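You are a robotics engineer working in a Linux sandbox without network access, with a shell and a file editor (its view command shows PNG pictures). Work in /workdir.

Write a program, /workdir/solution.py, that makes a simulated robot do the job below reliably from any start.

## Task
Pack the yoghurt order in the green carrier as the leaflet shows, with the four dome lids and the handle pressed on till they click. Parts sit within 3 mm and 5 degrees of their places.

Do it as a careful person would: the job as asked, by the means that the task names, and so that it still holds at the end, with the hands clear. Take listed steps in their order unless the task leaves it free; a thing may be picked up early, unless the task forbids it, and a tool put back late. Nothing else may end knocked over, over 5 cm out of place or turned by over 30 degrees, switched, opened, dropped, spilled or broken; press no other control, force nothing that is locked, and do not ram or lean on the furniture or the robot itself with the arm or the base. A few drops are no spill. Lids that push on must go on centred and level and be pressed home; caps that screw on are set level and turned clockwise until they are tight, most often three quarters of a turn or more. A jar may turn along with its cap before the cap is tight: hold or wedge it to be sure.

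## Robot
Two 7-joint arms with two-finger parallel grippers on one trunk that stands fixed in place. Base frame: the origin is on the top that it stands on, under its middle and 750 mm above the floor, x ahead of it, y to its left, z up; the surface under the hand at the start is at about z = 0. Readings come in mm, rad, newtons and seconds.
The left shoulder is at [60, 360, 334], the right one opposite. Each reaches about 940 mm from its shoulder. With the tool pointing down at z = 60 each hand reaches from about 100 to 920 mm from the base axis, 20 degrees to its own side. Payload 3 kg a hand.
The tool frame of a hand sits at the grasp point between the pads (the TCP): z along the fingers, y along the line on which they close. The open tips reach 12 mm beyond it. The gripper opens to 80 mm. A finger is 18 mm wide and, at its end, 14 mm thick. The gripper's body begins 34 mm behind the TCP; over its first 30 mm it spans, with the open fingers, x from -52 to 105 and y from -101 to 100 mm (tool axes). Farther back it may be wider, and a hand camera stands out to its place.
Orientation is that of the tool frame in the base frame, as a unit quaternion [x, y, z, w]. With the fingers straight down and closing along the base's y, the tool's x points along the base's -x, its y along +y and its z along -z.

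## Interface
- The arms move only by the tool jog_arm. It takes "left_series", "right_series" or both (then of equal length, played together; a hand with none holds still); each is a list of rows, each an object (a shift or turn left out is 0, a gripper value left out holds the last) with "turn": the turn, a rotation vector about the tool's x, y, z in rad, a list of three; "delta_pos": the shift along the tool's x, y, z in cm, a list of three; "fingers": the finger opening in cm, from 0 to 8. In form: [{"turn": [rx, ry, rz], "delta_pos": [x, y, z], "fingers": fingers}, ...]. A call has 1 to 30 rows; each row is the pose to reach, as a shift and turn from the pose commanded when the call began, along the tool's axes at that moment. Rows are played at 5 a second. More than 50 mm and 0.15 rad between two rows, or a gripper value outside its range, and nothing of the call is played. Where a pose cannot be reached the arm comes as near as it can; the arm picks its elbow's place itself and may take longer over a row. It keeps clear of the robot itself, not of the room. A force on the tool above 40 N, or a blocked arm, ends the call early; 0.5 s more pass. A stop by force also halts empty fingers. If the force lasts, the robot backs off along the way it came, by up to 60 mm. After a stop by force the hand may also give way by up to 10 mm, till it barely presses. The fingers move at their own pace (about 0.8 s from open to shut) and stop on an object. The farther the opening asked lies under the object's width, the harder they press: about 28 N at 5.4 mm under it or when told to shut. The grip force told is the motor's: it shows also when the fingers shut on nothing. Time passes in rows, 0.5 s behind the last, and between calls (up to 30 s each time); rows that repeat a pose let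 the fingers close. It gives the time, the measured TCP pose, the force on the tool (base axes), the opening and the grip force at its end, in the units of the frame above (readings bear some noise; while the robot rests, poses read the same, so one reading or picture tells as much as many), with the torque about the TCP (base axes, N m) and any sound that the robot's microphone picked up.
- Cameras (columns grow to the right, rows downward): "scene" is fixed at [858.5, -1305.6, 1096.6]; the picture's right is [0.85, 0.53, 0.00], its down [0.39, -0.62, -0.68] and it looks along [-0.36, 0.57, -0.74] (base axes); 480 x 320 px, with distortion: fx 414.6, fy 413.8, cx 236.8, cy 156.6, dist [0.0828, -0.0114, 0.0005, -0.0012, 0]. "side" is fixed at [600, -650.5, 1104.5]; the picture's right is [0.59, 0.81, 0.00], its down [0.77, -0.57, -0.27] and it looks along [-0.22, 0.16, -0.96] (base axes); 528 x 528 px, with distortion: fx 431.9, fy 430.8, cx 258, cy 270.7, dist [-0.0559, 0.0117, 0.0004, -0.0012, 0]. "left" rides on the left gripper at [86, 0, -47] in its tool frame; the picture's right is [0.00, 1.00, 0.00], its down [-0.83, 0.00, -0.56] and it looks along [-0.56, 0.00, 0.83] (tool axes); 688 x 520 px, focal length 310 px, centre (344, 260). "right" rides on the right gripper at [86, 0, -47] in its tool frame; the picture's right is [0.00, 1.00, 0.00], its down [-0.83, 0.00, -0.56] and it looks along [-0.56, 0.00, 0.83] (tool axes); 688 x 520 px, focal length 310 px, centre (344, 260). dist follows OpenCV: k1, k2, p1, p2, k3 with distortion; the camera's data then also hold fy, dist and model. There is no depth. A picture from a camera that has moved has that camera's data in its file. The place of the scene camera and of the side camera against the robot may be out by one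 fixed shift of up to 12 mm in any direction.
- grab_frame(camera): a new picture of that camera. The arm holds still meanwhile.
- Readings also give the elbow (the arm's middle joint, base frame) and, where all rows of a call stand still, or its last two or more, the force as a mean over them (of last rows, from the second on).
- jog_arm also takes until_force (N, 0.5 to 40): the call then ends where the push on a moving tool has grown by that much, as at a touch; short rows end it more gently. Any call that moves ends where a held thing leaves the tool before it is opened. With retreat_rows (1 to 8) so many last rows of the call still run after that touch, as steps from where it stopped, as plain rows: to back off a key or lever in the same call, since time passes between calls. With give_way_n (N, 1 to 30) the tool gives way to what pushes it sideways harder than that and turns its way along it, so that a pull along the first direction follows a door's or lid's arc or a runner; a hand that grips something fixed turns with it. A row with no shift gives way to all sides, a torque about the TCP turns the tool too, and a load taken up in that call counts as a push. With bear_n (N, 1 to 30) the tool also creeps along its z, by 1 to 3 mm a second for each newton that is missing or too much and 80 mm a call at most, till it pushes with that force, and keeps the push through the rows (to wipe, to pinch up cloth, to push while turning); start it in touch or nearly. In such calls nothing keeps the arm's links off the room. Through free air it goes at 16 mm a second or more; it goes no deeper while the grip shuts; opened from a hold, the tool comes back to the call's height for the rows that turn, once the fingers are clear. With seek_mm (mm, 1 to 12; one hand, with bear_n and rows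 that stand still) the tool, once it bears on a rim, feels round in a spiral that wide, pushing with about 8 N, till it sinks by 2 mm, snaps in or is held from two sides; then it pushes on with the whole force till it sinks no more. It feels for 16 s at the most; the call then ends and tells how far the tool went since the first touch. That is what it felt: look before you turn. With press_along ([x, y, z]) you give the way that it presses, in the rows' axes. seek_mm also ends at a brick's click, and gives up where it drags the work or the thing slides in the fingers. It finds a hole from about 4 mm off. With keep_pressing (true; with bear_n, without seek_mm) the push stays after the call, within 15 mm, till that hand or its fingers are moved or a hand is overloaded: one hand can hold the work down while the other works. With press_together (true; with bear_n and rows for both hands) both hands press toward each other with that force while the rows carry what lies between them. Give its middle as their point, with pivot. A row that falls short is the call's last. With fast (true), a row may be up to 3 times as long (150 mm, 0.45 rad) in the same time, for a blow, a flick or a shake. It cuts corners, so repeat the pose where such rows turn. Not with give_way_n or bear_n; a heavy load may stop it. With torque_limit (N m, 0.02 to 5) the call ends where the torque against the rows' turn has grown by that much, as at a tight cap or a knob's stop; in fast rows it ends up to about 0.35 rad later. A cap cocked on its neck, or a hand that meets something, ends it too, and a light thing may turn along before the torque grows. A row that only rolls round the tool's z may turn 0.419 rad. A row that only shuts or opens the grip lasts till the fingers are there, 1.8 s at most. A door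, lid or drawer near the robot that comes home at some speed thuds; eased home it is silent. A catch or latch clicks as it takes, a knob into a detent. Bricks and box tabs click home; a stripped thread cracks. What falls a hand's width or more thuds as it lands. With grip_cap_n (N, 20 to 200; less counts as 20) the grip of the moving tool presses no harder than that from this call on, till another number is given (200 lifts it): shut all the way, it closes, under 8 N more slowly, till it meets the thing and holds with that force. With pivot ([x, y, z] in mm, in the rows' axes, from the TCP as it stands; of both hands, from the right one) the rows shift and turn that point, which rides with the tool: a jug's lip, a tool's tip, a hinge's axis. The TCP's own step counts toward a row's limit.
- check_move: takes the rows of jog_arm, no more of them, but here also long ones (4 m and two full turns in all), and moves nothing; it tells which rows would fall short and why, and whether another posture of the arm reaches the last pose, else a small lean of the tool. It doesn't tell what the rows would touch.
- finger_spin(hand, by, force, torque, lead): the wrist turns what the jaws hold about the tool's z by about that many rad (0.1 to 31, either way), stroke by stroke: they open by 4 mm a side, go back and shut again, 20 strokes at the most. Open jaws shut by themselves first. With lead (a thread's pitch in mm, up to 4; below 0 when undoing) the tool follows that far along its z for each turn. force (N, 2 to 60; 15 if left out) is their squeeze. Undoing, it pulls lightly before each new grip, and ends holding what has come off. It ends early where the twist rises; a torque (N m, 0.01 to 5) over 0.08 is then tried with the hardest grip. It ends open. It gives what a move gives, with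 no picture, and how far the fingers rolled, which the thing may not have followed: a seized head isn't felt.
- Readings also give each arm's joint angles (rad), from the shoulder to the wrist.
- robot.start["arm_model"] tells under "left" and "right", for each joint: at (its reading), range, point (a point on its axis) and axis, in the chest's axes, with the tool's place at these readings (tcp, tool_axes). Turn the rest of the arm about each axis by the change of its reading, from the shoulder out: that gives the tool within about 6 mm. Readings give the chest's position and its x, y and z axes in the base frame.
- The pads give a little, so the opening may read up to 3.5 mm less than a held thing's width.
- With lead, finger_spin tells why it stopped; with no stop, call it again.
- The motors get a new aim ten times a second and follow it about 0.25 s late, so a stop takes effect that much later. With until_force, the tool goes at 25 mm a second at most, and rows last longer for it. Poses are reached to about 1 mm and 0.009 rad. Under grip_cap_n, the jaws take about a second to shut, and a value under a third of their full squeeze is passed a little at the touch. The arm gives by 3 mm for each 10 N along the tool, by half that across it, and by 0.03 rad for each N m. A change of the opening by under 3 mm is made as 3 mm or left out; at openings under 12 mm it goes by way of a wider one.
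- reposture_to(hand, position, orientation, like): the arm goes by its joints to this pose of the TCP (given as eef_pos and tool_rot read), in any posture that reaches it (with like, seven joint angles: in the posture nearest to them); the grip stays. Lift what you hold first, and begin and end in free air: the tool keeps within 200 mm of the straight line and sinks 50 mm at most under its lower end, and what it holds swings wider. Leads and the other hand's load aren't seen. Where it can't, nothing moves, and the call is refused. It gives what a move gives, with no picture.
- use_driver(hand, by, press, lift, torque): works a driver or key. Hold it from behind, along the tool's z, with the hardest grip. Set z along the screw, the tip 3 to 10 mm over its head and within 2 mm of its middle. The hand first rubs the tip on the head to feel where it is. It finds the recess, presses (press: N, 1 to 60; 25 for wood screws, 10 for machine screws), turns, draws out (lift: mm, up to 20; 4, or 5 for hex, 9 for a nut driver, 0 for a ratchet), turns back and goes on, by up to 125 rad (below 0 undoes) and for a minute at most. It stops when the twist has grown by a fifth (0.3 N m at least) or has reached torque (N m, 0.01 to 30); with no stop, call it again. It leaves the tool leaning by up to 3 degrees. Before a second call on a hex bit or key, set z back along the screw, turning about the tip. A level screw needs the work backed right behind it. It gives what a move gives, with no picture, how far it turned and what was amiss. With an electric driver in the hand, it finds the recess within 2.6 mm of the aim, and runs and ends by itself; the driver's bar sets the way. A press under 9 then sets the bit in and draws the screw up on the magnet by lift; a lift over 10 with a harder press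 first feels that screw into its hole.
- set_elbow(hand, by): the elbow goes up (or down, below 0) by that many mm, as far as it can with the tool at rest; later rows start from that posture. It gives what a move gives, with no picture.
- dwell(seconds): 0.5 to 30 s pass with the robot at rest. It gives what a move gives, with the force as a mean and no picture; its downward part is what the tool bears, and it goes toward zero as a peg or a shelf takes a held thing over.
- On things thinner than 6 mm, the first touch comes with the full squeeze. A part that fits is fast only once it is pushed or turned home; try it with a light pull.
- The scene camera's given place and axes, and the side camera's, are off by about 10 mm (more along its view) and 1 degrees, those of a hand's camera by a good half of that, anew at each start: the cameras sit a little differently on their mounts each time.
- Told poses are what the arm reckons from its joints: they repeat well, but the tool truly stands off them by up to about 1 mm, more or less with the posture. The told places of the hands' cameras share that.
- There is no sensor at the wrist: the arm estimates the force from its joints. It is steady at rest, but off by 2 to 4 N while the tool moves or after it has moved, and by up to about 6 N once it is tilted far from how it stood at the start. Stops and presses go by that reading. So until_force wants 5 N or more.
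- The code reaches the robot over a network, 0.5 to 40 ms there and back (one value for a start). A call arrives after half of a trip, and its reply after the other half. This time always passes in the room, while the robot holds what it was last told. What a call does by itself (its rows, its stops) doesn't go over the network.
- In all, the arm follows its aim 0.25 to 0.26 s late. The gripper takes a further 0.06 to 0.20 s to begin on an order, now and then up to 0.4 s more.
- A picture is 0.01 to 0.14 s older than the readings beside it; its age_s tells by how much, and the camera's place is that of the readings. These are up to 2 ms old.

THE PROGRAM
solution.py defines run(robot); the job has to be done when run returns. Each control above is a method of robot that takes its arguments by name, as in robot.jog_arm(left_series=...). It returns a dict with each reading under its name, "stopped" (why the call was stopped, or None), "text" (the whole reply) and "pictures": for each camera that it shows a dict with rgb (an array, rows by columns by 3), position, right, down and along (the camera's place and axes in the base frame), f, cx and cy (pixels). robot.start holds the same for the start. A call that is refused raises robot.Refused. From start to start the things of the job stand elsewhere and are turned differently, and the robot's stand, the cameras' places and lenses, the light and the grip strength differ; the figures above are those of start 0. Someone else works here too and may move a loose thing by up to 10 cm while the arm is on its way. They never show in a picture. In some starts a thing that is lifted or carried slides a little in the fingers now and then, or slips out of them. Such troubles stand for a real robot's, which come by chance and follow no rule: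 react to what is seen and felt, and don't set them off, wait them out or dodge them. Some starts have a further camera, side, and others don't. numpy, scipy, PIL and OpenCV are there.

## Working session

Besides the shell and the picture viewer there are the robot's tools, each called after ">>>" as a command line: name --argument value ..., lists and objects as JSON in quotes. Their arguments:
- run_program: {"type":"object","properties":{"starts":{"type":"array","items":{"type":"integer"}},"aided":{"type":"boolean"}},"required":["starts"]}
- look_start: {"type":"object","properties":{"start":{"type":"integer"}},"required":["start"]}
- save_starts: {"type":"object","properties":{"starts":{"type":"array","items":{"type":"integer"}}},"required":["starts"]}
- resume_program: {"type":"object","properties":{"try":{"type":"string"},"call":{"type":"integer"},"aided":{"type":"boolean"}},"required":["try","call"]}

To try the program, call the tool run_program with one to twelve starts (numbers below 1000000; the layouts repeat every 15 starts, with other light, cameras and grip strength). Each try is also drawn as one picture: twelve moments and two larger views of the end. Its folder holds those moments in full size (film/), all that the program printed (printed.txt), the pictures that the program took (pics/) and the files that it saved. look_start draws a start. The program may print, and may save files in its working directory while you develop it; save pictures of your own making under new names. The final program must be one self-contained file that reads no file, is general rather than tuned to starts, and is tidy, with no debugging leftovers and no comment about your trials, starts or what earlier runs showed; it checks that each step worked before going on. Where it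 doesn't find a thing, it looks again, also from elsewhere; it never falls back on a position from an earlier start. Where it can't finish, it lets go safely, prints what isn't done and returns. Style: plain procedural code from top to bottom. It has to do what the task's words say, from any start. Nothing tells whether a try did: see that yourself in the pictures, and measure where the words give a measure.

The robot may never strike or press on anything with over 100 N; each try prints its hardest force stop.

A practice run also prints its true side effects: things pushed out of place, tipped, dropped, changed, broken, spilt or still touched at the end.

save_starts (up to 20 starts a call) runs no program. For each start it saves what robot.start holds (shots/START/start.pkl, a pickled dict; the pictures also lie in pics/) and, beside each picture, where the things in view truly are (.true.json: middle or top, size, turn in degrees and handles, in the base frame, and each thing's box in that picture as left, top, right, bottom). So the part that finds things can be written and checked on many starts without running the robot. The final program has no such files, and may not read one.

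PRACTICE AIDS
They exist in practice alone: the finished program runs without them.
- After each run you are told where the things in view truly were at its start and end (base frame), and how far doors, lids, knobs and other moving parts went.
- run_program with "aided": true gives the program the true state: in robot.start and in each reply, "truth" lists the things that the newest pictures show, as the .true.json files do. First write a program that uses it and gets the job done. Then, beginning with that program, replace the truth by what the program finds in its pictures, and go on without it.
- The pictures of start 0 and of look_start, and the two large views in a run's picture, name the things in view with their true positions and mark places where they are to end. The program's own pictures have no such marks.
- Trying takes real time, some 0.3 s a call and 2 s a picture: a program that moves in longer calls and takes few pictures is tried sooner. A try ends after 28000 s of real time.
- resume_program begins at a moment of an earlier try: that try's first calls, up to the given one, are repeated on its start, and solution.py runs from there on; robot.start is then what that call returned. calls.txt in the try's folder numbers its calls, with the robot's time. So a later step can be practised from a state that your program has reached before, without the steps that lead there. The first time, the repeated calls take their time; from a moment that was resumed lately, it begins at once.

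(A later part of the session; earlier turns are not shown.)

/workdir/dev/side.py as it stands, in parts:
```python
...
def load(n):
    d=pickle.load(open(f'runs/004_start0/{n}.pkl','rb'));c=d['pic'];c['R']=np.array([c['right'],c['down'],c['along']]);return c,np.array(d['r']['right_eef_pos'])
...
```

>>> run_program --starts '[1,2,3,5,6,7,8,10,11,12,13,14]' --aided true

```text
start 1: the program ran to its end; ended at 37 s after 28 calls; force stops 0; side effects: none; picture: runs/006_start1/film.png
truly, at the start (base frame, mm): pot carrier middle [361.0, -510.0, 25.0], turned 94.0 degrees; yoghurt pot middle [132.0, -495.0, 30.0], turned -123.0 degrees; granola tub middle [537.0, -374.0, 19.0], turned -107.0 degrees; birch spoon middle [296.0, -299.0, 62.0], turned 94.0 degrees; yoghurt pot middle [243.0, -794.0, 38.0], turned 176.0 degrees; berry tub middle [378.0, -301.0, 19.0], turned -59.0 degrees; birch spoon middle [292.0, -249.0, 62.0], turned 94.0 degrees; yoghurt pot middle [380.0, -709.0, 38.0], turned 94.0 degrees; granola tub middle [373.0, -57.0, 16.0], turned -172.0 degrees; birch spoon middle [289.0, -199.0, 62.0], turned 94.0 degrees; yoghurt pot middle [386.0, -804.0, 38.0], turned 94.0 degrees; berry tub middle [367.0, -134.0, 19.0], turned -80.0 degrees; birch spoon middle [285.0, -149.0, 62.0], turned 94.0 degrees; honey portion middle [403.0, -213.0, 31.0], turned 135.0 degrees; honey portion middle [499.0, -96.0, 31.0], turned 88.0 degrees; dome lid middle [566.0, -503.0, 18.0], turned 105.0 degrees
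truly, at the end (base frame, mm): pot carrier middle [361.0, -510.0, 25.0], turned 94.0 degrees; yoghurt pot middle [132.0, -495.0, 30.0], turned -123.0 degrees; granola tub middle [537.0, -374.0, 19.0], turned -107.0 degrees; birch spoon middle [296.0, -299.0, 62.0], turned 94.0 degrees; yoghurt pot middle [243.0, -794.0, 38.0], turned 176.0 degrees; berry tub middle [378.0, -301.0, 19.0], turned -59.0 degrees; birch spoon middle [292.0, -249.0, 62.0], turned 94.0 degrees; yoghurt pot middle [380.0, -709.0, 38.0], turned 94.0 degrees; granola tub middle [373.0, -57.0, 16.0], turned -172.0 degrees; birch spoon middle [289.0, -199.0, 62.0], turned 94.0 degrees; yoghurt pot middle [386.0, -804.0, 38.0], turned 94.0 degrees; berry tub middle [367.0, -134.0, 19.0], turned -80.0 degrees; birch spoon middle [285.0, -149.0, 62.0], turned 94.0 degrees; honey portion middle [403.0, -213.0, 31.0], turned 135.0 degrees; honey portion middle [499.0, -96.0, 31.0], turned 88.0 degrees; dome lid middle [566.0, -503.0, 18.0], turned 105.0 degrees
True

start 2: the program ran to its end; ended at 38 s after 28 calls; force stops 0; side effects: none; picture: runs/006_start2/film.png
truly, at the start (base frame, mm): pot carrier middle [363.0, -426.0, 25.0], turned 160.0 degrees; yoghurt pot middle [145.0, -615.0, 25.0], turned -79.0 degrees; granola tub middle [343.0, -197.0, 19.0], turned 76.0 degrees; birch spoon middle [266.0, -212.0, 62.0], turned 93.0 degrees; yoghurt pot middle [241.0, -811.0, 38.0], turned -28.0 degrees; berry tub middle [504.0, -236.0, 19.0], turned 112.0 degrees; birch spoon middle [263.0, -162.0, 62.0], turned 93.0 degrees; yoghurt pot middle [356.0, -637.0, 38.0], turned 111.0 degrees; granola tub middle [517.0, -28.0, 16.0], turned 166.0 degrees; birch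 spoon middle [261.0, -112.0, 62.0], turned 93.0 degrees; yoghurt pot middle [363.0, -735.0, 38.0], turned 173.0 degrees; berry tub middle [355.0, -94.0, 19.0], turned -119.0 degrees; birch spoon middle [258.0, -62.0, 62.0], turned 93.0 degrees; honey portion middle [351.0, -1.0, 31.0], turned -79.0 degrees; honey portion middle [429.0, -199.0, 31.0], turned 39.0 degrees; dome lid middle [472.0, -617.0, 20.0], turned 93.0 degrees
truly, at the end (base frame, mm): pot carrier middle [363.0, -426.0, 25.0], turned 160.0 degrees; yoghurt pot middle [145.0, -615.0, 25.0], turned -79.0 degrees; granola tub middle [343.0, -197.0, 19.0], turned 76.0 degrees; birch spoon middle [266.0, -212.0, 62.0], turned 93.0 degrees; yoghurt pot middle [241.0, -811.0, 38.0], turned -28.0 degrees; berry tub middle [504.0, -236.0, 19.0], turned 112.0 degrees; birch spoon middle [263.0, -162.0, 62.0], turned 93.0 degrees; yoghurt pot middle [356.0, -637.0, 38.0], turned 111.0 degrees; granola tub middle [517.0, -28.0, 16.0], turned 166.0 degrees; birch spoon middle [261.0, -112.0, 62.0], turned 93.0 degrees; yoghurt pot middle [363.0, -735.0, 38.0], turned 173.0 degrees; berry tub middle [355.0, -94.0, 19.0], turned -119.0 degrees; birch spoon middle [258.0, -62.0, 62.0], turned 93.0 degrees; honey portion middle [351.0, -1.0, 31.0], turned -79.0 degrees; honey portion middle [429.0, -199.0, 31.0], turned 39.0 degrees; dome lid middle [472.0, -617.0, 20.0], turned 93.0 degrees
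True

start 3: the program ran to its end; ended at 40 s after 31 calls; force stops 0; side effects: none; picture: runs/006_start3/film.png
truly, at the start (base frame, mm): pot carrier middle [316.0, -489.0, 25.0], turned 176.0 degrees; yoghurt pot middle [230.0, -647.0, 38.0], turned 90.0 degrees; granola tub middle [508.0, -351.0, 19.0], turned 178.0 degrees; birch spoon middle [269.0, -232.0, 62.0], turned 90.0 degrees; yoghurt pot middle [196.0, -741.0, 38.0], turned 30.0 degrees; berry tub middle [345.0, -253.0, 19.0], turned 37.0 degrees; birch spoon middle [269.0, -182.0, 62.0], turned 90.0 degrees; yoghurt pot middle [309.0, -631.0, 38.0], turned -80.0 degrees; granola tub middle [332.0, 0.0, 16.0], turned 1.0 degrees; birch spoon middle [268.0, -132.0, 62.0], turned 90.0 degrees; yoghurt pot middle [359.0, -758.0, 38.0], turned -9.0 degrees; berry tub middle [523.0, -120.0, 17.0], turned 34.0 degrees; birch spoon middle [268.0, -82.0, 62.0], turned 90.0 degrees; honey portion middle [341.0, -93.0, 31.0], turned -74.0 degrees; honey portion middle [467.0, 22.0, 17.0], turned -178.0 degrees; dome lid middle [525.0, -534.0, 18.0], turned -67.0 degrees
truly, at the end (base frame, mm): pot carrier middle [316.0, -489.0, 25.0], turned 176.0 degrees; yoghurt pot middle [230.0, -647.0, 38.0], turned 90.0 degrees; granola tub middle [508.0, -351.0, 19.0], turned 178.0 degrees; birch spoon middle [269.0, -232.0, 62.0], turned 90.0 degrees; yoghurt pot middle [196.0, -741.0, 38.0], turned 30.0 degrees; berry tub middle [345.0, -253.0, 19.0], turned 37.0 degrees; birch spoon middle [269.0, -182.0, 62.0], turned 90.0 degrees; yoghurt pot middle [309.0, -631.0, 38.0], turned -80.0 degrees; granola tub middle [332.0, 0.0, 16.0], turned 1.0 degrees; birch spoon middle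 [268.0, -132.0, 62.0], turned 90.0 degrees; yoghurt pot middle [359.0, -758.0, 38.0], turned -9.0 degrees; berry tub middle [523.0, -120.0, 17.0], turned 34.0 degrees; birch spoon middle [268.0, -82.0, 62.0], turned 90.0 degrees; honey portion middle [341.0, -93.0, 31.0], turned -74.0 degrees; honey portion middle [467.0, 22.0, 17.0], turned -178.0 degrees; dome lid middle [525.0, -534.0, 18.0], turned -67.0 degrees
True

start 5: the program ran to its end; ended at 41 s after 28 calls; force stops 0; side effects: none; picture: runs/006_start5/film.png
truly, at the start (base frame, mm): pot carrier middle [370.0, -500.0, 25.0], turned 90.0 degrees; yoghurt pot middle [233.0, -564.0, 38.0], turned -69.0 degrees; granola tub middle [420.0, -300.0, 19.0], turned 90.0 degrees; birch spoon middle [320.0, -285.0, 62.0], turned 90.0 degrees; yoghurt pot middle [288.0, -821.0, 38.0], turned 101.0 degrees; berry tub middle [494.0, -245.0, 19.0], turned 170.0 degrees; birch spoon middle [320.0, -235.0, 62.0], turned 90.0 degrees; yoghurt pot middle [534.0, -500.0, 38.0], turned 71.0 degrees; granola tub middle [508.0, -56.0, 17.0], turned 148.0 degrees; birch spoon middle [320.0, -185.0, 62.0], turned 90.0 degrees; yoghurt pot middle [376.0, -779.0, 38.0], turned 85.0 degrees; berry tub middle [520.0, -402.0, 19.0], turned -43.0 degrees; birch spoon middle [320.0, -135.0, 62.0], turned 90.0 degrees; honey portion middle [390.0, -69.0, 31.0], turned -67.0 degrees; honey portion middle [501.0, -143.0, 31.0], turned 178.0 degrees; dome lid middle [515.0, -657.0, 20.0], turned -62.0 degrees
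truly, at the end (base frame, mm): pot carrier middle [370.0, -500.0, 25.0], turned 90.0 degrees; yoghurt pot middle [233.0, -564.0, 38.0], turned -69.0 degrees; granola tub middle [420.0, -300.0, 19.0], turned 90.0 degrees; birch spoon middle [320.0, -285.0, 62.0], turned 90.0 degrees; yoghurt pot middle [288.0, -821.0, 38.0], turned 101.0 degrees; berry tub middle [494.0, -245.0, 19.0], turned 170.0 degrees; birch spoon middle [320.0, -235.0, 62.0], turned 90.0 degrees; yoghurt pot middle [534.0, -500.0, 38.0], turned 71.0 degrees; granola tub middle [508.0, -56.0, 17.0], turned 148.0 degrees; birch spoon middle [320.0, -185.0, 62.0], turned 90.0 degrees; yoghurt pot middle [376.0, -779.0, 38.0], turned 85.0 degrees; berry tub middle [520.0, -402.0, 19.0], turned -43.0 degrees; birch spoon middle [320.0, -135.0, 62.0], turned 90.0 degrees; honey portion middle [390.0, -69.0, 31.0], turned -67.0 degrees; honey portion middle [501.0, -143.0, 31.0], turned 178.0 degrees; dome lid middle [515.0, -657.0, 20.0], turned -62.0 degrees
True

start 6: the program ran to its end; ended at 38 s after 28 calls; force stops 0; side effects: none; picture: runs/006_start6/film.png
truly, at the start (base frame, mm): pot carrier middle [447.0, -455.0, 25.0], turned -4.0 degrees; yoghurt pot middle [273.0, -812.0, 38.0], turned -109.0 degrees; granola tub middle [564.0, -216.0, 16.0], turned -106.0 degrees; birch spoon middle [308.0, -288.0, 62.0], turned 91.0 degrees; yoghurt pot middle [255.0, -529.0, 38.0], turned -88.0 degrees; berry tub middle [564.0, -308.0, 16.0], turned 120.0 degrees; birch spoon middle [307.0, -238.0, 62.0], turned 91.0 degrees; yoghurt pot middle [373.0, -610.0, 38.0], turned -135.0 degrees; granola tub middle [385.0, -210.0, 19.0], turned -126.0 degrees;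 birch spoon middle [307.0, -188.0, 62.0], turned 91.0 degrees; yoghurt pot middle [377.0, -714.0, 38.0], turned -48.0 degrees; berry tub middle [552.0, -53.0, 16.0], turned -72.0 degrees; birch spoon middle [307.0, -138.0, 62.0], turned 91.0 degrees; honey portion middle [374.0, -78.0, 31.0], turned -172.0 degrees; honey portion middle [467.0, -143.0, 31.0], turned 94.0 degrees; dome lid middle [487.0, -638.0, 20.0], turned 99.0 degrees
truly, at the end (base frame, mm): pot carrier middle [447.0, -455.0, 25.0], turned -4.0 degrees; yoghurt pot middle [273.0, -812.0, 38.0], turned -109.0 degrees; granola tub middle [564.0, -216.0, 16.0], turned -106.0 degrees; birch spoon middle [308.0, -288.0, 62.0], turned 91.0 degrees; yoghurt pot middle [255.0, -529.0, 38.0], turned -88.0 degrees; berry tub middle [564.0, -308.0, 16.0], turned 120.0 degrees; birch spoon middle [307.0, -238.0, 62.0], turned 91.0 degrees; yoghurt pot middle [373.0, -610.0, 38.0], turned -135.0 degrees; granola tub middle [385.0, -210.0, 19.0], turned -126.0 degrees; birch spoon middle [307.0, -188.0, 62.0], turned 91.0 degrees; yoghurt pot middle [377.0, -714.0, 38.0], turned -48.0 degrees; berry tub middle [552.0, -53.0, 16.0], turned -72.0 degrees; birch spoon middle [307.0, -138.0, 62.0], turned 91.0 degrees; honey portion middle [374.0, -78.0, 31.0], turned -172.0 degrees; honey portion middle [467.0, -143.0, 31.0], turned 94.0 degrees; dome lid middle [487.0, -638.0, 20.0], turned 99.0 degrees
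True

start 7: the program ran to its end; ended at 39 s after 30 calls; force stops 0; side effects: none; picture: runs/006_start7/film.png
truly, at the start (base frame, mm): pot carrier middle [360.0, -453.0, 25.0], turned 92.0 degrees; yoghurt pot middle [231.0, -620.0, 38.0], turned -75.0 degrees; granola tub middle [421.0, -36.0, 19.0], turned 67.0 degrees; birch spoon middle [303.0, -240.0, 62.0], turned 92.0 degrees; yoghurt pot middle [317.0, -795.0, 38.0], turned -98.0 degrees; berry tub middle [524.0, -281.0, 19.0], turned -55.0 degrees; birch spoon middle [302.0, -190.0, 62.0], turned 92.0 degrees; yoghurt pot middle [359.0, -684.0, 38.0], turned -5.0 degrees; granola tub middle [454.0, -129.0, 19.0], turned 89.0 degrees; birch spoon middle [300.0, -140.0, 62.0], turned 92.0 degrees; yoghurt pot middle [509.0, -527.0, 38.0], turned -12.0 degrees; berry tub middle [498.0, -413.0, 19.0], turned -103.0 degrees; birch spoon middle [299.0, -90.0, 62.0], turned 92.0 degrees; honey portion middle [585.0, -122.0, 17.0], turned 93.0 degrees; honey portion middle [512.0, -41.0, 31.0], turned -162.0 degrees; dome lid middle [527.0, -634.0, 20.0], turned -167.0 degrees
truly, at the end (base frame, mm): pot carrier middle [360.0, -453.0, 25.0], turned 92.0 degrees; yoghurt pot middle [231.0, -620.0, 38.0], turned -75.0 degrees; granola tub middle [421.0, -36.0, 19.0], turned 67.0 degrees; birch spoon middle [303.0, -240.0, 62.0], turned 92.0 degrees; yoghurt pot middle [317.0, -795.0, 38.0], turned -98.0 degrees; berry tub middle [524.0, -281.0, 19.0], turned -55.0 degrees; birch spoon middle [302.0, -190.0, 62.0], turned 92.0 degrees; yoghurt pot middle [359.0, -684.0, 38.0], turned -5.0 degrees; granola tub middle [454.0, -129.0, 19.0], turned 89.0 degrees; birch spoon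 middle [300.0, -140.0, 62.0], turned 92.0 degrees; yoghurt pot middle [509.0, -527.0, 38.0], turned -12.0 degrees; berry tub middle [498.0, -413.0, 19.0], turned -103.0 degrees; birch spoon middle [299.0, -90.0, 62.0], turned 92.0 degrees; honey portion middle [585.0, -122.0, 17.0], turned 93.0 degrees; honey portion middle [512.0, -41.0, 31.0], turned -162.0 degrees; dome lid middle [527.0, -634.0, 20.0], turned -167.0 degrees
True

start 8: the program ran to its end; ended at 44 s after 30 calls; force stops 0; side effects: none; picture: runs/006_start8/film.png
truly, at the start (base frame, mm): pot carrier middle [308.0, -452.0, 25.0], turned 90.0 degrees; yoghurt pot middle [175.0, -676.0, 38.0], turned -43.0 degrees; granola tub middle [500.0, -165.0, 19.0], turned 173.0 degrees; birch spoon middle [258.0, -237.0, 62.0], turned 90.0 degrees; yoghurt pot middle [250.0, -880.0, 38.0], turned -115.0 degrees; berry tub middle [507.0, -395.0, 18.0], turned 138.0 degrees; birch spoon middle [257.0, -187.0, 62.0], turned 90.0 degrees; yoghurt pot middle [367.0, -625.0, 38.0], turned -179.0 degrees; granola tub middle [372.0, -272.0, 19.0], turned -114.0 degrees; birch spoon middle [257.0, -137.0, 62.0], turned 90.0 degrees; yoghurt pot middle [302.0, -790.0, 38.0], turned -7.0 degrees; berry tub middle [332.0, -54.0, 19.0], turned -142.0 degrees; birch spoon middle [257.0, -87.0, 62.0], turned 90.0 degrees; honey portion middle [467.0, -58.0, 31.0], turned 73.0 degrees; honey portion middle [483.0, -317.0, 31.0], turned -159.0 degrees; dome lid middle [443.0, -744.0, 20.0], turned 46.0 degrees
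truly, at the end (base frame, mm): pot carrier middle [308.0, -452.0, 25.0], turned 90.0 degrees; yoghurt pot middle [175.0, -676.0, 38.0], turned -43.0 degrees; granola tub middle [500.0, -165.0, 19.0], turned 173.0 degrees; birch spoon middle [258.0, -237.0, 62.0], turned 90.0 degrees; yoghurt pot middle [250.0, -880.0, 38.0], turned -115.0 degrees; berry tub middle [507.0, -395.0, 18.0], turned 138.0 degrees; birch spoon middle [257.0, -187.0, 62.0], turned 90.0 degrees; yoghurt pot middle [367.0, -625.0, 38.0], turned -179.0 degrees; granola tub middle [372.0, -272.0, 19.0], turned -114.0 degrees; birch spoon middle [257.0, -137.0, 62.0], turned 90.0 degrees; yoghurt pot middle [302.0, -790.0, 38.0], turned -7.0 degrees; berry tub middle [332.0, -54.0, 19.0], turned -142.0 degrees; birch spoon middle [257.0, -87.0, 62.0], turned 90.0 degrees; honey portion middle [467.0, -58.0, 31.0], turned 73.0 degrees; honey portion middle [483.0, -317.0, 31.0], turned -159.0 degrees; dome lid middle [443.0, -744.0, 20.0], turned 46.0 degrees
True

start 10: the program ran to its end; ended at 36 s after 28 calls; force stops 0; side effects: none; picture: runs/006_start10/film.png
truly, at the start (base frame, mm): pot carrier middle [395.0, -460.0, 25.0], turned 170.0 degrees; yoghurt pot middle [172.0, -652.0, 38.0], turned 107.0 degrees; granola tub middle [331.0, -257.0, 19.0], turned 60.0 degrees; birch spoon middle [259.0, -243.0, 62.0], turned 90.0 degrees; yoghurt pot middle [193.0, -557.0, 38.0], turned 83.0 degrees; berry tub middle [437.0, -278.0, 19.0], turned -172.0 degrees; birch spoon middle [259.0, -193.0, 62.0], turned 90.0 degrees; yoghurt pot middle [361.0, -644.0, 38.0], turned -22.0 degrees; granola tub middle [372.0, -109.0, 19.0], turned -169.0 degrees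; birch spoon middle [258.0, -143.0, 62.0], turned 90.0 degrees; yoghurt pot middle [370.0, -752.0, 38.0], turned 98.0 degrees; berry tub middle [512.0, -10.0, 16.0], turned 43.0 degrees; birch spoon middle [258.0, -93.0, 62.0], turned 90.0 degrees; honey portion middle [547.0, -227.0, 17.0], turned 90.0 degrees; honey portion middle [418.0, 20.0, 17.0], turned 6.0 degrees; dome lid middle [484.0, -653.0, 20.0], turned -4.0 degrees
truly, at the end (base frame, mm): pot carrier middle [395.0, -460.0, 25.0], turned 170.0 degrees; yoghurt pot middle [172.0, -652.0, 38.0], turned 107.0 degrees; granola tub middle [331.0, -257.0, 19.0], turned 60.0 degrees; birch spoon middle [259.0, -243.0, 62.0], turned 90.0 degrees; yoghurt pot middle [193.0, -557.0, 38.0], turned 83.0 degrees; berry tub middle [437.0, -278.0, 19.0], turned -172.0 degrees; birch spoon middle [259.0, -193.0, 62.0], turned 90.0 degrees; yoghurt pot middle [361.0, -644.0, 38.0], turned -22.0 degrees; granola tub middle [372.0, -109.0, 19.0], turned -169.0 degrees; birch spoon middle [258.0, -143.0, 62.0], turned 90.0 degrees; yoghurt pot middle [370.0, -752.0, 38.0], turned 98.0 degrees; berry tub middle [512.0, -10.0, 16.0], turned 43.0 degrees; birch spoon middle [258.0, -93.0, 62.0], turned 90.0 degrees; honey portion middle [547.0, -227.0, 17.0], turned 90.0 degrees; honey portion middle [418.0, 20.0, 17.0], turned 6.0 degrees; dome lid middle [484.0, -653.0, 20.0], turned -4.0 degrees
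True

start 11: the program ran to its end; ended at 42 s after 30 calls; force stops 0; side effects: none; picture: runs/006_start11/film.png
truly, at the start (base frame, mm): pot carrier middle [362.0, -483.0, 25.0], turned 90.0 degrees; yoghurt pot middle [219.0, -460.0, 38.0], turned 24.0 degrees; granola tub middle [413.0, -283.0, 19.0], turned 90.0 degrees; birch spoon middle [314.0, -267.0, 62.0], turned 90.0 degrees; yoghurt pot middle [248.0, -743.0, 38.0], turned -138.0 degrees; berry tub middle [516.0, -351.0, 19.0], turned -35.0 degrees; birch spoon middle [314.0, -217.0, 62.0], turned 90.0 degrees; yoghurt pot middle [363.0, -668.0, 38.0], turned -170.0 degrees; granola tub middle [425.0, -185.0, 19.0], turned 43.0 degrees; birch spoon middle [314.0, -167.0, 62.0], turned 90.0 degrees; yoghurt pot middle [570.0, -723.0, 35.0], turned -27.0 degrees; berry tub middle [506.0, -192.0, 19.0], turned 90.0 degrees; birch spoon middle [315.0, -117.0, 62.0], turned 90.0 degrees; honey portion middle [388.0, -89.0, 31.0], turned -143.0 degrees; honey portion middle [534.0, -127.0, 31.0], turned 68.0 degrees; dome lid middle [546.0, -521.0, 20.0], turned -9.0 degrees
truly, at the end (base frame, mm): pot carrier middle [362.0, -483.0, 25.0], turned 90.0 degrees; yoghurt pot middle [219.0, -460.0, 38.0], turned 24.0 degrees; granola tub middle [413.0, -283.0, 19.0], turned 90.0 degrees; birch spoon middle [314.0, -267.0, 62.0], turned 90.0 degrees; yoghurt pot middle [248.0, -743.0, 38.0], turned -138.0 degrees; berry tub middle [516.0, -351.0, 19.0], turned -35.0 degrees; birch spoon middle [314.0, -217.0, 62.0], turned 90.0 degrees; yoghurt pot middle [363.0, -668.0, 38.0], turned -170.0 degrees; granola tub middle [425.0, -185.0, 19.0], turned 43.0 degrees; birch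 spoon middle [314.0, -167.0, 62.0], turned 90.0 degrees; yoghurt pot middle [570.0, -723.0, 35.0], turned -27.0 degrees; berry tub middle [506.0, -192.0, 19.0], turned 90.0 degrees; birch spoon middle [315.0, -117.0, 62.0], turned 90.0 degrees; honey portion middle [388.0, -89.0, 31.0], turned -143.0 degrees; honey portion middle [534.0, -127.0, 31.0], turned 68.0 degrees; dome lid middle [546.0, -521.0, 20.0], turned -9.0 degrees
True

start 12: the program ran to its end; ended at 37 s after 28 calls; force stops 0; side effects: none; picture: runs/006_start12/film.png
truly, at the start (base frame, mm): pot carrier middle [370.0, -509.0, 25.0], turned 90.0 degrees; yoghurt pot middle [123.0, -515.0, 30.0], turned 93.0 degrees; granola tub middle [550.0, -509.0, 19.0], turned -92.0 degrees; birch spoon middle [319.0, -294.0, 62.0], turned 90.0 degrees; yoghurt pot middle [247.0, -689.0, 38.0], turned 107.0 degrees; berry tub middle [539.0, -326.0, 19.0], turned 138.0 degrees; birch spoon middle [319.0, -244.0, 62.0], turned 90.0 degrees; yoghurt pot middle [414.0, -696.0, 38.0], turned 105.0 degrees; granola tub middle [433.0, -294.0, 19.0], turned 62.0 degrees; birch spoon middle [319.0, -194.0, 62.0], turned 90.0 degrees; yoghurt pot middle [416.0, -799.0, 38.0], turned -36.0 degrees; berry tub middle [563.0, -210.0, 19.0], turned 123.0 degrees; birch spoon middle [319.0, -144.0, 62.0], turned 90.0 degrees; honey portion middle [541.0, -34.0, 17.0], turned 0.0 degrees; honey portion middle [390.0, -109.0, 31.0], turned -25.0 degrees; dome lid middle [513.0, -650.0, 20.0], turned -139.0 degrees
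truly, at the end (base frame, mm): pot carrier middle [370.0, -509.0, 25.0], turned 90.0 degrees; yoghurt pot middle [123.0, -515.0, 30.0], turned 93.0 degrees; granola tub middle [550.0, -509.0, 19.0], turned -92.0 degrees; birch spoon middle [319.0, -294.0, 62.0], turned 90.0 degrees; yoghurt pot middle [247.0, -689.0, 38.0], turned 107.0 degrees; berry tub middle [539.0, -326.0, 19.0], turned 138.0 degrees; birch spoon middle [319.0, -244.0, 62.0], turned 90.0 degrees; yoghurt pot middle [414.0, -696.0, 38.0], turned 105.0 degrees; granola tub middle [433.0, -294.0, 19.0], turned 62.0 degrees; birch spoon middle [319.0, -194.0, 62.0], turned 90.0 degrees; yoghurt pot middle [416.0, -799.0, 38.0], turned -36.0 degrees; berry tub middle [563.0, -210.0, 19.0], turned 123.0 degrees; birch spoon middle [319.0, -144.0, 62.0], turned 90.0 degrees; honey portion middle [541.0, -34.0, 17.0], turned 0.0 degrees; honey portion middle [390.0, -109.0, 31.0], turned -25.0 degrees; dome lid middle [513.0, -650.0, 20.0], turned -139.0 degrees
True

start 13: the program ran to its end; ended at 42 s after 32 calls; force stops 0; side effects: none; picture: runs/006_start13/film.png
truly, at the start (base frame, mm): pot carrier middle [318.0, -455.0, 25.0], turned 90.0 degrees; yoghurt pot middle [193.0, -735.0, 38.0], turned 68.0 degrees; granola tub middle [367.0, -255.0, 19.0], turned 90.0 degrees; birch spoon middle [267.0, -241.0, 62.0], turned 90.0 degrees; yoghurt pot middle [277.0, -852.0, 38.0], turned -96.0 degrees; berry tub middle [505.0, -326.0, 19.0], turned -86.0 degrees; birch spoon middle [267.0, -191.0, 62.0], turned 90.0 degrees; yoghurt pot middle [323.0, -655.0, 38.0], turned 90.0 degrees; granola tub middle [392.0, -6.0, 16.0], turned 41.0 degrees; birch spoon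 middle [267.0, -141.0, 62.0], turned 90.0 degrees; yoghurt pot middle [342.0, -744.0, 38.0], turned -150.0 degrees; berry tub middle [495.0, -46.0, 19.0], turned -51.0 degrees; birch spoon middle [267.0, -91.0, 62.0], turned 90.0 degrees; honey portion middle [461.0, -242.0, 31.0], turned 18.0 degrees; honey portion middle [312.0, 17.0, 17.0], turned -177.0 degrees; dome lid middle [469.0, -464.0, 20.0], turned -121.0 degrees
truly, at the end (base frame, mm): pot carrier middle [318.0, -455.0, 25.0], turned 90.0 degrees; yoghurt pot middle [193.0, -735.0, 38.0], turned 68.0 degrees; granola tub middle [367.0, -255.0, 19.0], turned 90.0 degrees; birch spoon middle [267.0, -241.0, 62.0], turned 90.0 degrees; yoghurt pot middle [277.0, -852.0, 38.0], turned -96.0 degrees; berry tub middle [505.0, -326.0, 19.0], turned -86.0 degrees; birch spoon middle [267.0, -191.0, 62.0], turned 90.0 degrees; yoghurt pot middle [323.0, -655.0, 38.0], turned 90.0 degrees; granola tub middle [392.0, -6.0, 16.0], turned 41.0 degrees; birch spoon middle [267.0, -141.0, 62.0], turned 90.0 degrees; yoghurt pot middle [342.0, -744.0, 38.0], turned -150.0 degrees; berry tub middle [495.0, -46.0, 19.0], turned -51.0 degrees; birch spoon middle [267.0, -91.0, 62.0], turned 90.0 degrees; honey portion middle [461.0, -242.0, 31.0], turned 18.0 degrees; honey portion middle [312.0, 17.0, 17.0], turned -177.0 degrees; dome lid middle [469.0, -464.0, 20.0], turned -121.0 degrees
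True

start 14: the program ran to its end; ended at 40 s after 29 calls; force stops 0; side effects: none; picture: runs/006_start14/film.png
truly, at the start (base frame, mm): pot carrier middle [402.0, -442.0, 25.0], turned -70.0 degrees; yoghurt pot middle [181.0, -566.0, 38.0], turned 62.0 degrees; granola tub middle [337.0, -242.0, 19.0], turned 92.0 degrees; birch spoon middle [237.0, -229.0, 62.0], turned 92.0 degrees; yoghurt pot middle [242.0, -751.0, 38.0], turned 11.0 degrees; berry tub middle [455.0, -246.0, 19.0], turned -4.0 degrees; birch spoon middle [236.0, -179.0, 62.0], turned 92.0 degrees; yoghurt pot middle [303.0, -643.0, 38.0], turned 92.0 degrees; granola tub middle [335.0, -150.0, 19.0], turned 92.0 degrees; birch spoon middle [234.0, -129.0, 62.0], turned 92.0 degrees; yoghurt pot middle [355.0, -739.0, 38.0], turned 177.0 degrees; berry tub middle [464.0, -152.0, 19.0], turned 33.0 degrees; birch spoon middle [233.0, -79.0, 62.0], turned 92.0 degrees; honey portion middle [373.0, -11.0, 31.0], turned 175.0 degrees; honey portion middle [354.0, -78.0, 31.0], turned -26.0 degrees; dome lid middle [433.0, -639.0, 20.0], turned 92.0 degrees
truly, at the end (base frame, mm): pot carrier middle [402.0, -442.0, 25.0], turned -70.0 degrees; yoghurt pot middle [181.0, -566.0, 38.0], turned 62.0 degrees; granola tub middle [337.0, -242.0, 19.0], turned 92.0 degrees; birch spoon middle [237.0, -229.0, 62.0], turned 92.0 degrees; yoghurt pot middle [242.0, -751.0, 38.0], turned 11.0 degrees; berry tub middle [455.0, -246.0, 19.0], turned -4.0 degrees; birch spoon middle [236.0, -179.0, 62.0], turned 92.0 degrees; yoghurt pot middle [303.0, -643.0, 38.0], turned 92.0 degrees; granola tub middle [335.0, -150.0, 19.0], turned 92.0 degrees; birch spoon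 middle [234.0, -129.0, 62.0], turned 92.0 degrees; yoghurt pot middle [355.0, -739.0, 38.0], turned 177.0 degrees; berry tub middle [464.0, -152.0, 19.0], turned 33.0 degrees; birch spoon middle [233.0, -79.0, 62.0], turned 92.0 degrees; honey portion middle [373.0, -11.0, 31.0], turned 175.0 degrees; honey portion middle [354.0, -78.0, 31.0], turned -26.0 degrees; dome lid middle [433.0, -639.0, 20.0], turned 92.0 degrees
True
```

```bash
cd /workdir; mkdir -p data; for d in runs/00[56]_start*; do cp $d/survey.pkl data/s${d##*start}.pkl; done; ls data; cat > dev/sv.py <<'E'
import sys,pickle,numpy as np,cv2
ims=[]
for a in sys.argv[3:]:
    s,*ks=a.split(':');D=pickle.load(open('data/s%s.pkl'%s,'rb'))['views']
    for k in (map(int,ks[0].split(',')) if ks else range(len(D))):
        im=cv2.resize(D[k]['pic']['rgb'],None,fx=float(sys.argv[2]),fy=float(sys.argv[2]),interpolation=cv2.INTER_AREA);cv2.putText(im,'%s:%d'%(s,k),(4,16),0,.55,(255,255,0),2);ims.append(im)
n=int(sys.argv[1])
while len(ims)%n: ims.append(ims[0]*0)
cv2.imwrite('pics/m.png',np.vstack([np.hstack(ims[i:i+n]) for i in range(0,len(ims),n)])[...,::-1])
E
python dev/sv.py 3 0.85 4:0,1,2,3,4,5,6,7 9:1 10:7 13:7 2:3
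```

```text
s0.pkl
s1.pkl
s10.pkl
s11.pkl
s12.pkl
s13.pkl
s14.pkl
s2.pkl
s3.pkl
s4.pkl
s5.pkl
s6.pkl
s7.pkl
s8.pkl
s9.pkl
```

View /workdir/pics/m.png

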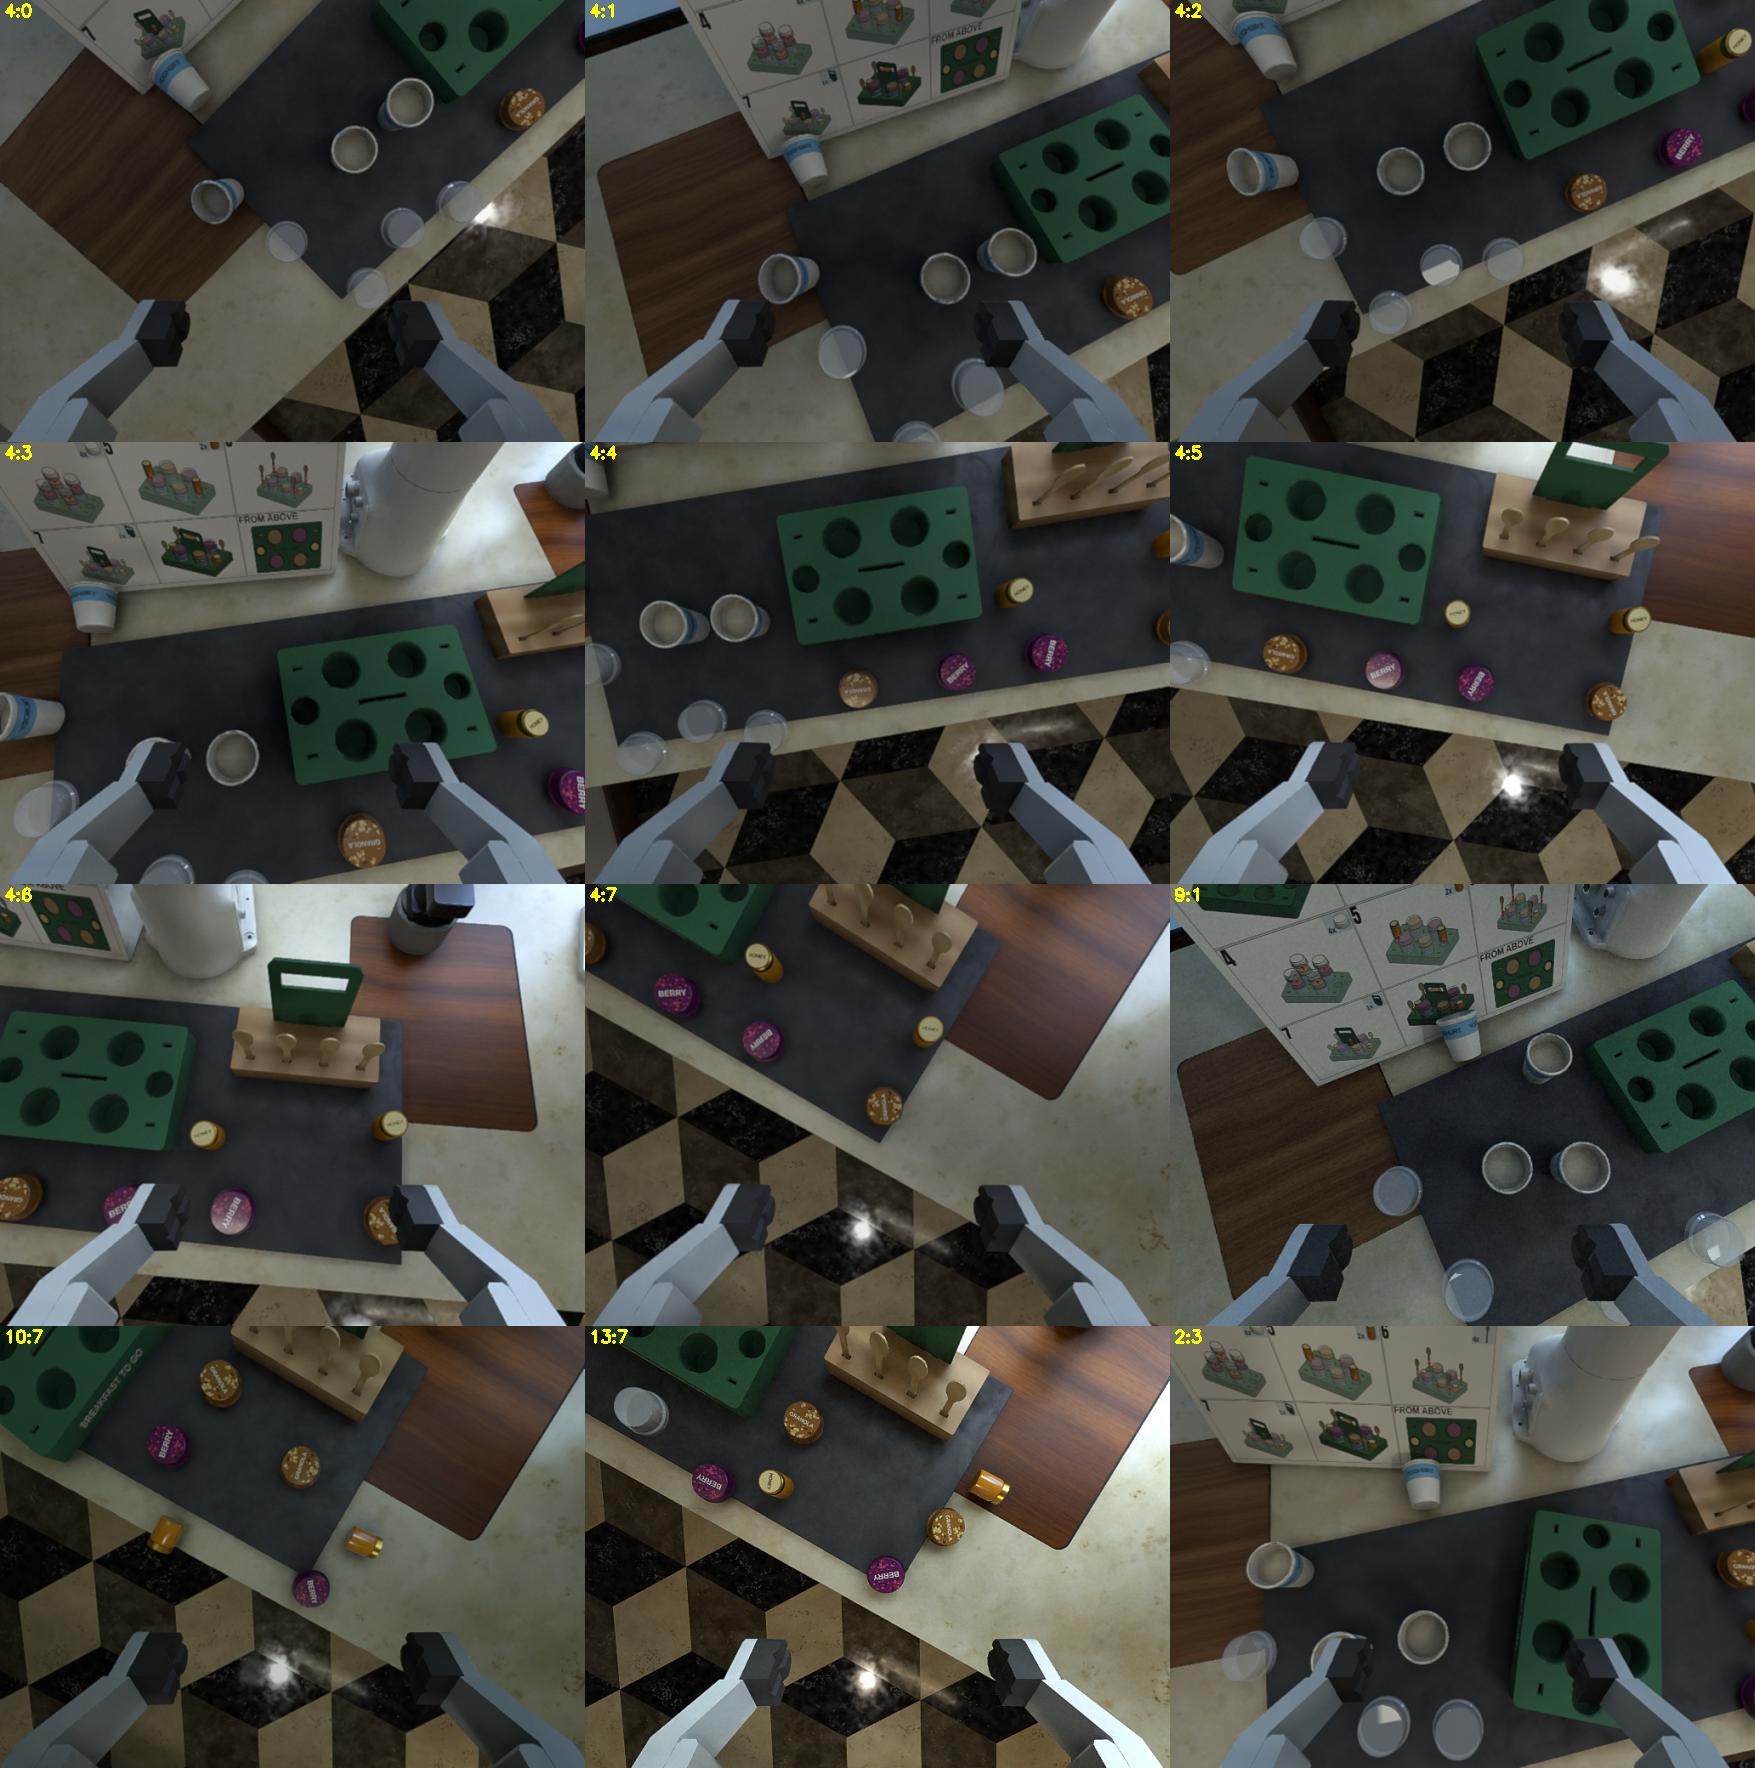

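```bash
cd /workdir; cat > dev/t4.py <<'E'
import cv2,numpy as np
def crop(f,x,y,h):
    im=cv2.imread(f)[max(0,y-h):y+h,x-h:x+h]
    im=(255*(im/255)**.8).astype('uint8')
    return cv2.resize(im,(520,520),interpolation=cv2.INTER_CUBIC)
a='runs/004_start0/';b='runs/003_start0/'
T=[crop(a+'tubR.png',348,390,115),crop(a+'lidR.png',348,390,115),crop(a+'honeyR.png',348,380,115),crop(b+'v13.png',287,180,85),crop(b+'v14.png',302,170,85),crop(a+'stack0.png',362,335,75)]
cv2.imwrite('pics/m.png',np.vstack([np.hstack(T[:3]),np.hstack(T[3:])]))
E
python dev/t4.py
```

```text
(no output)
```

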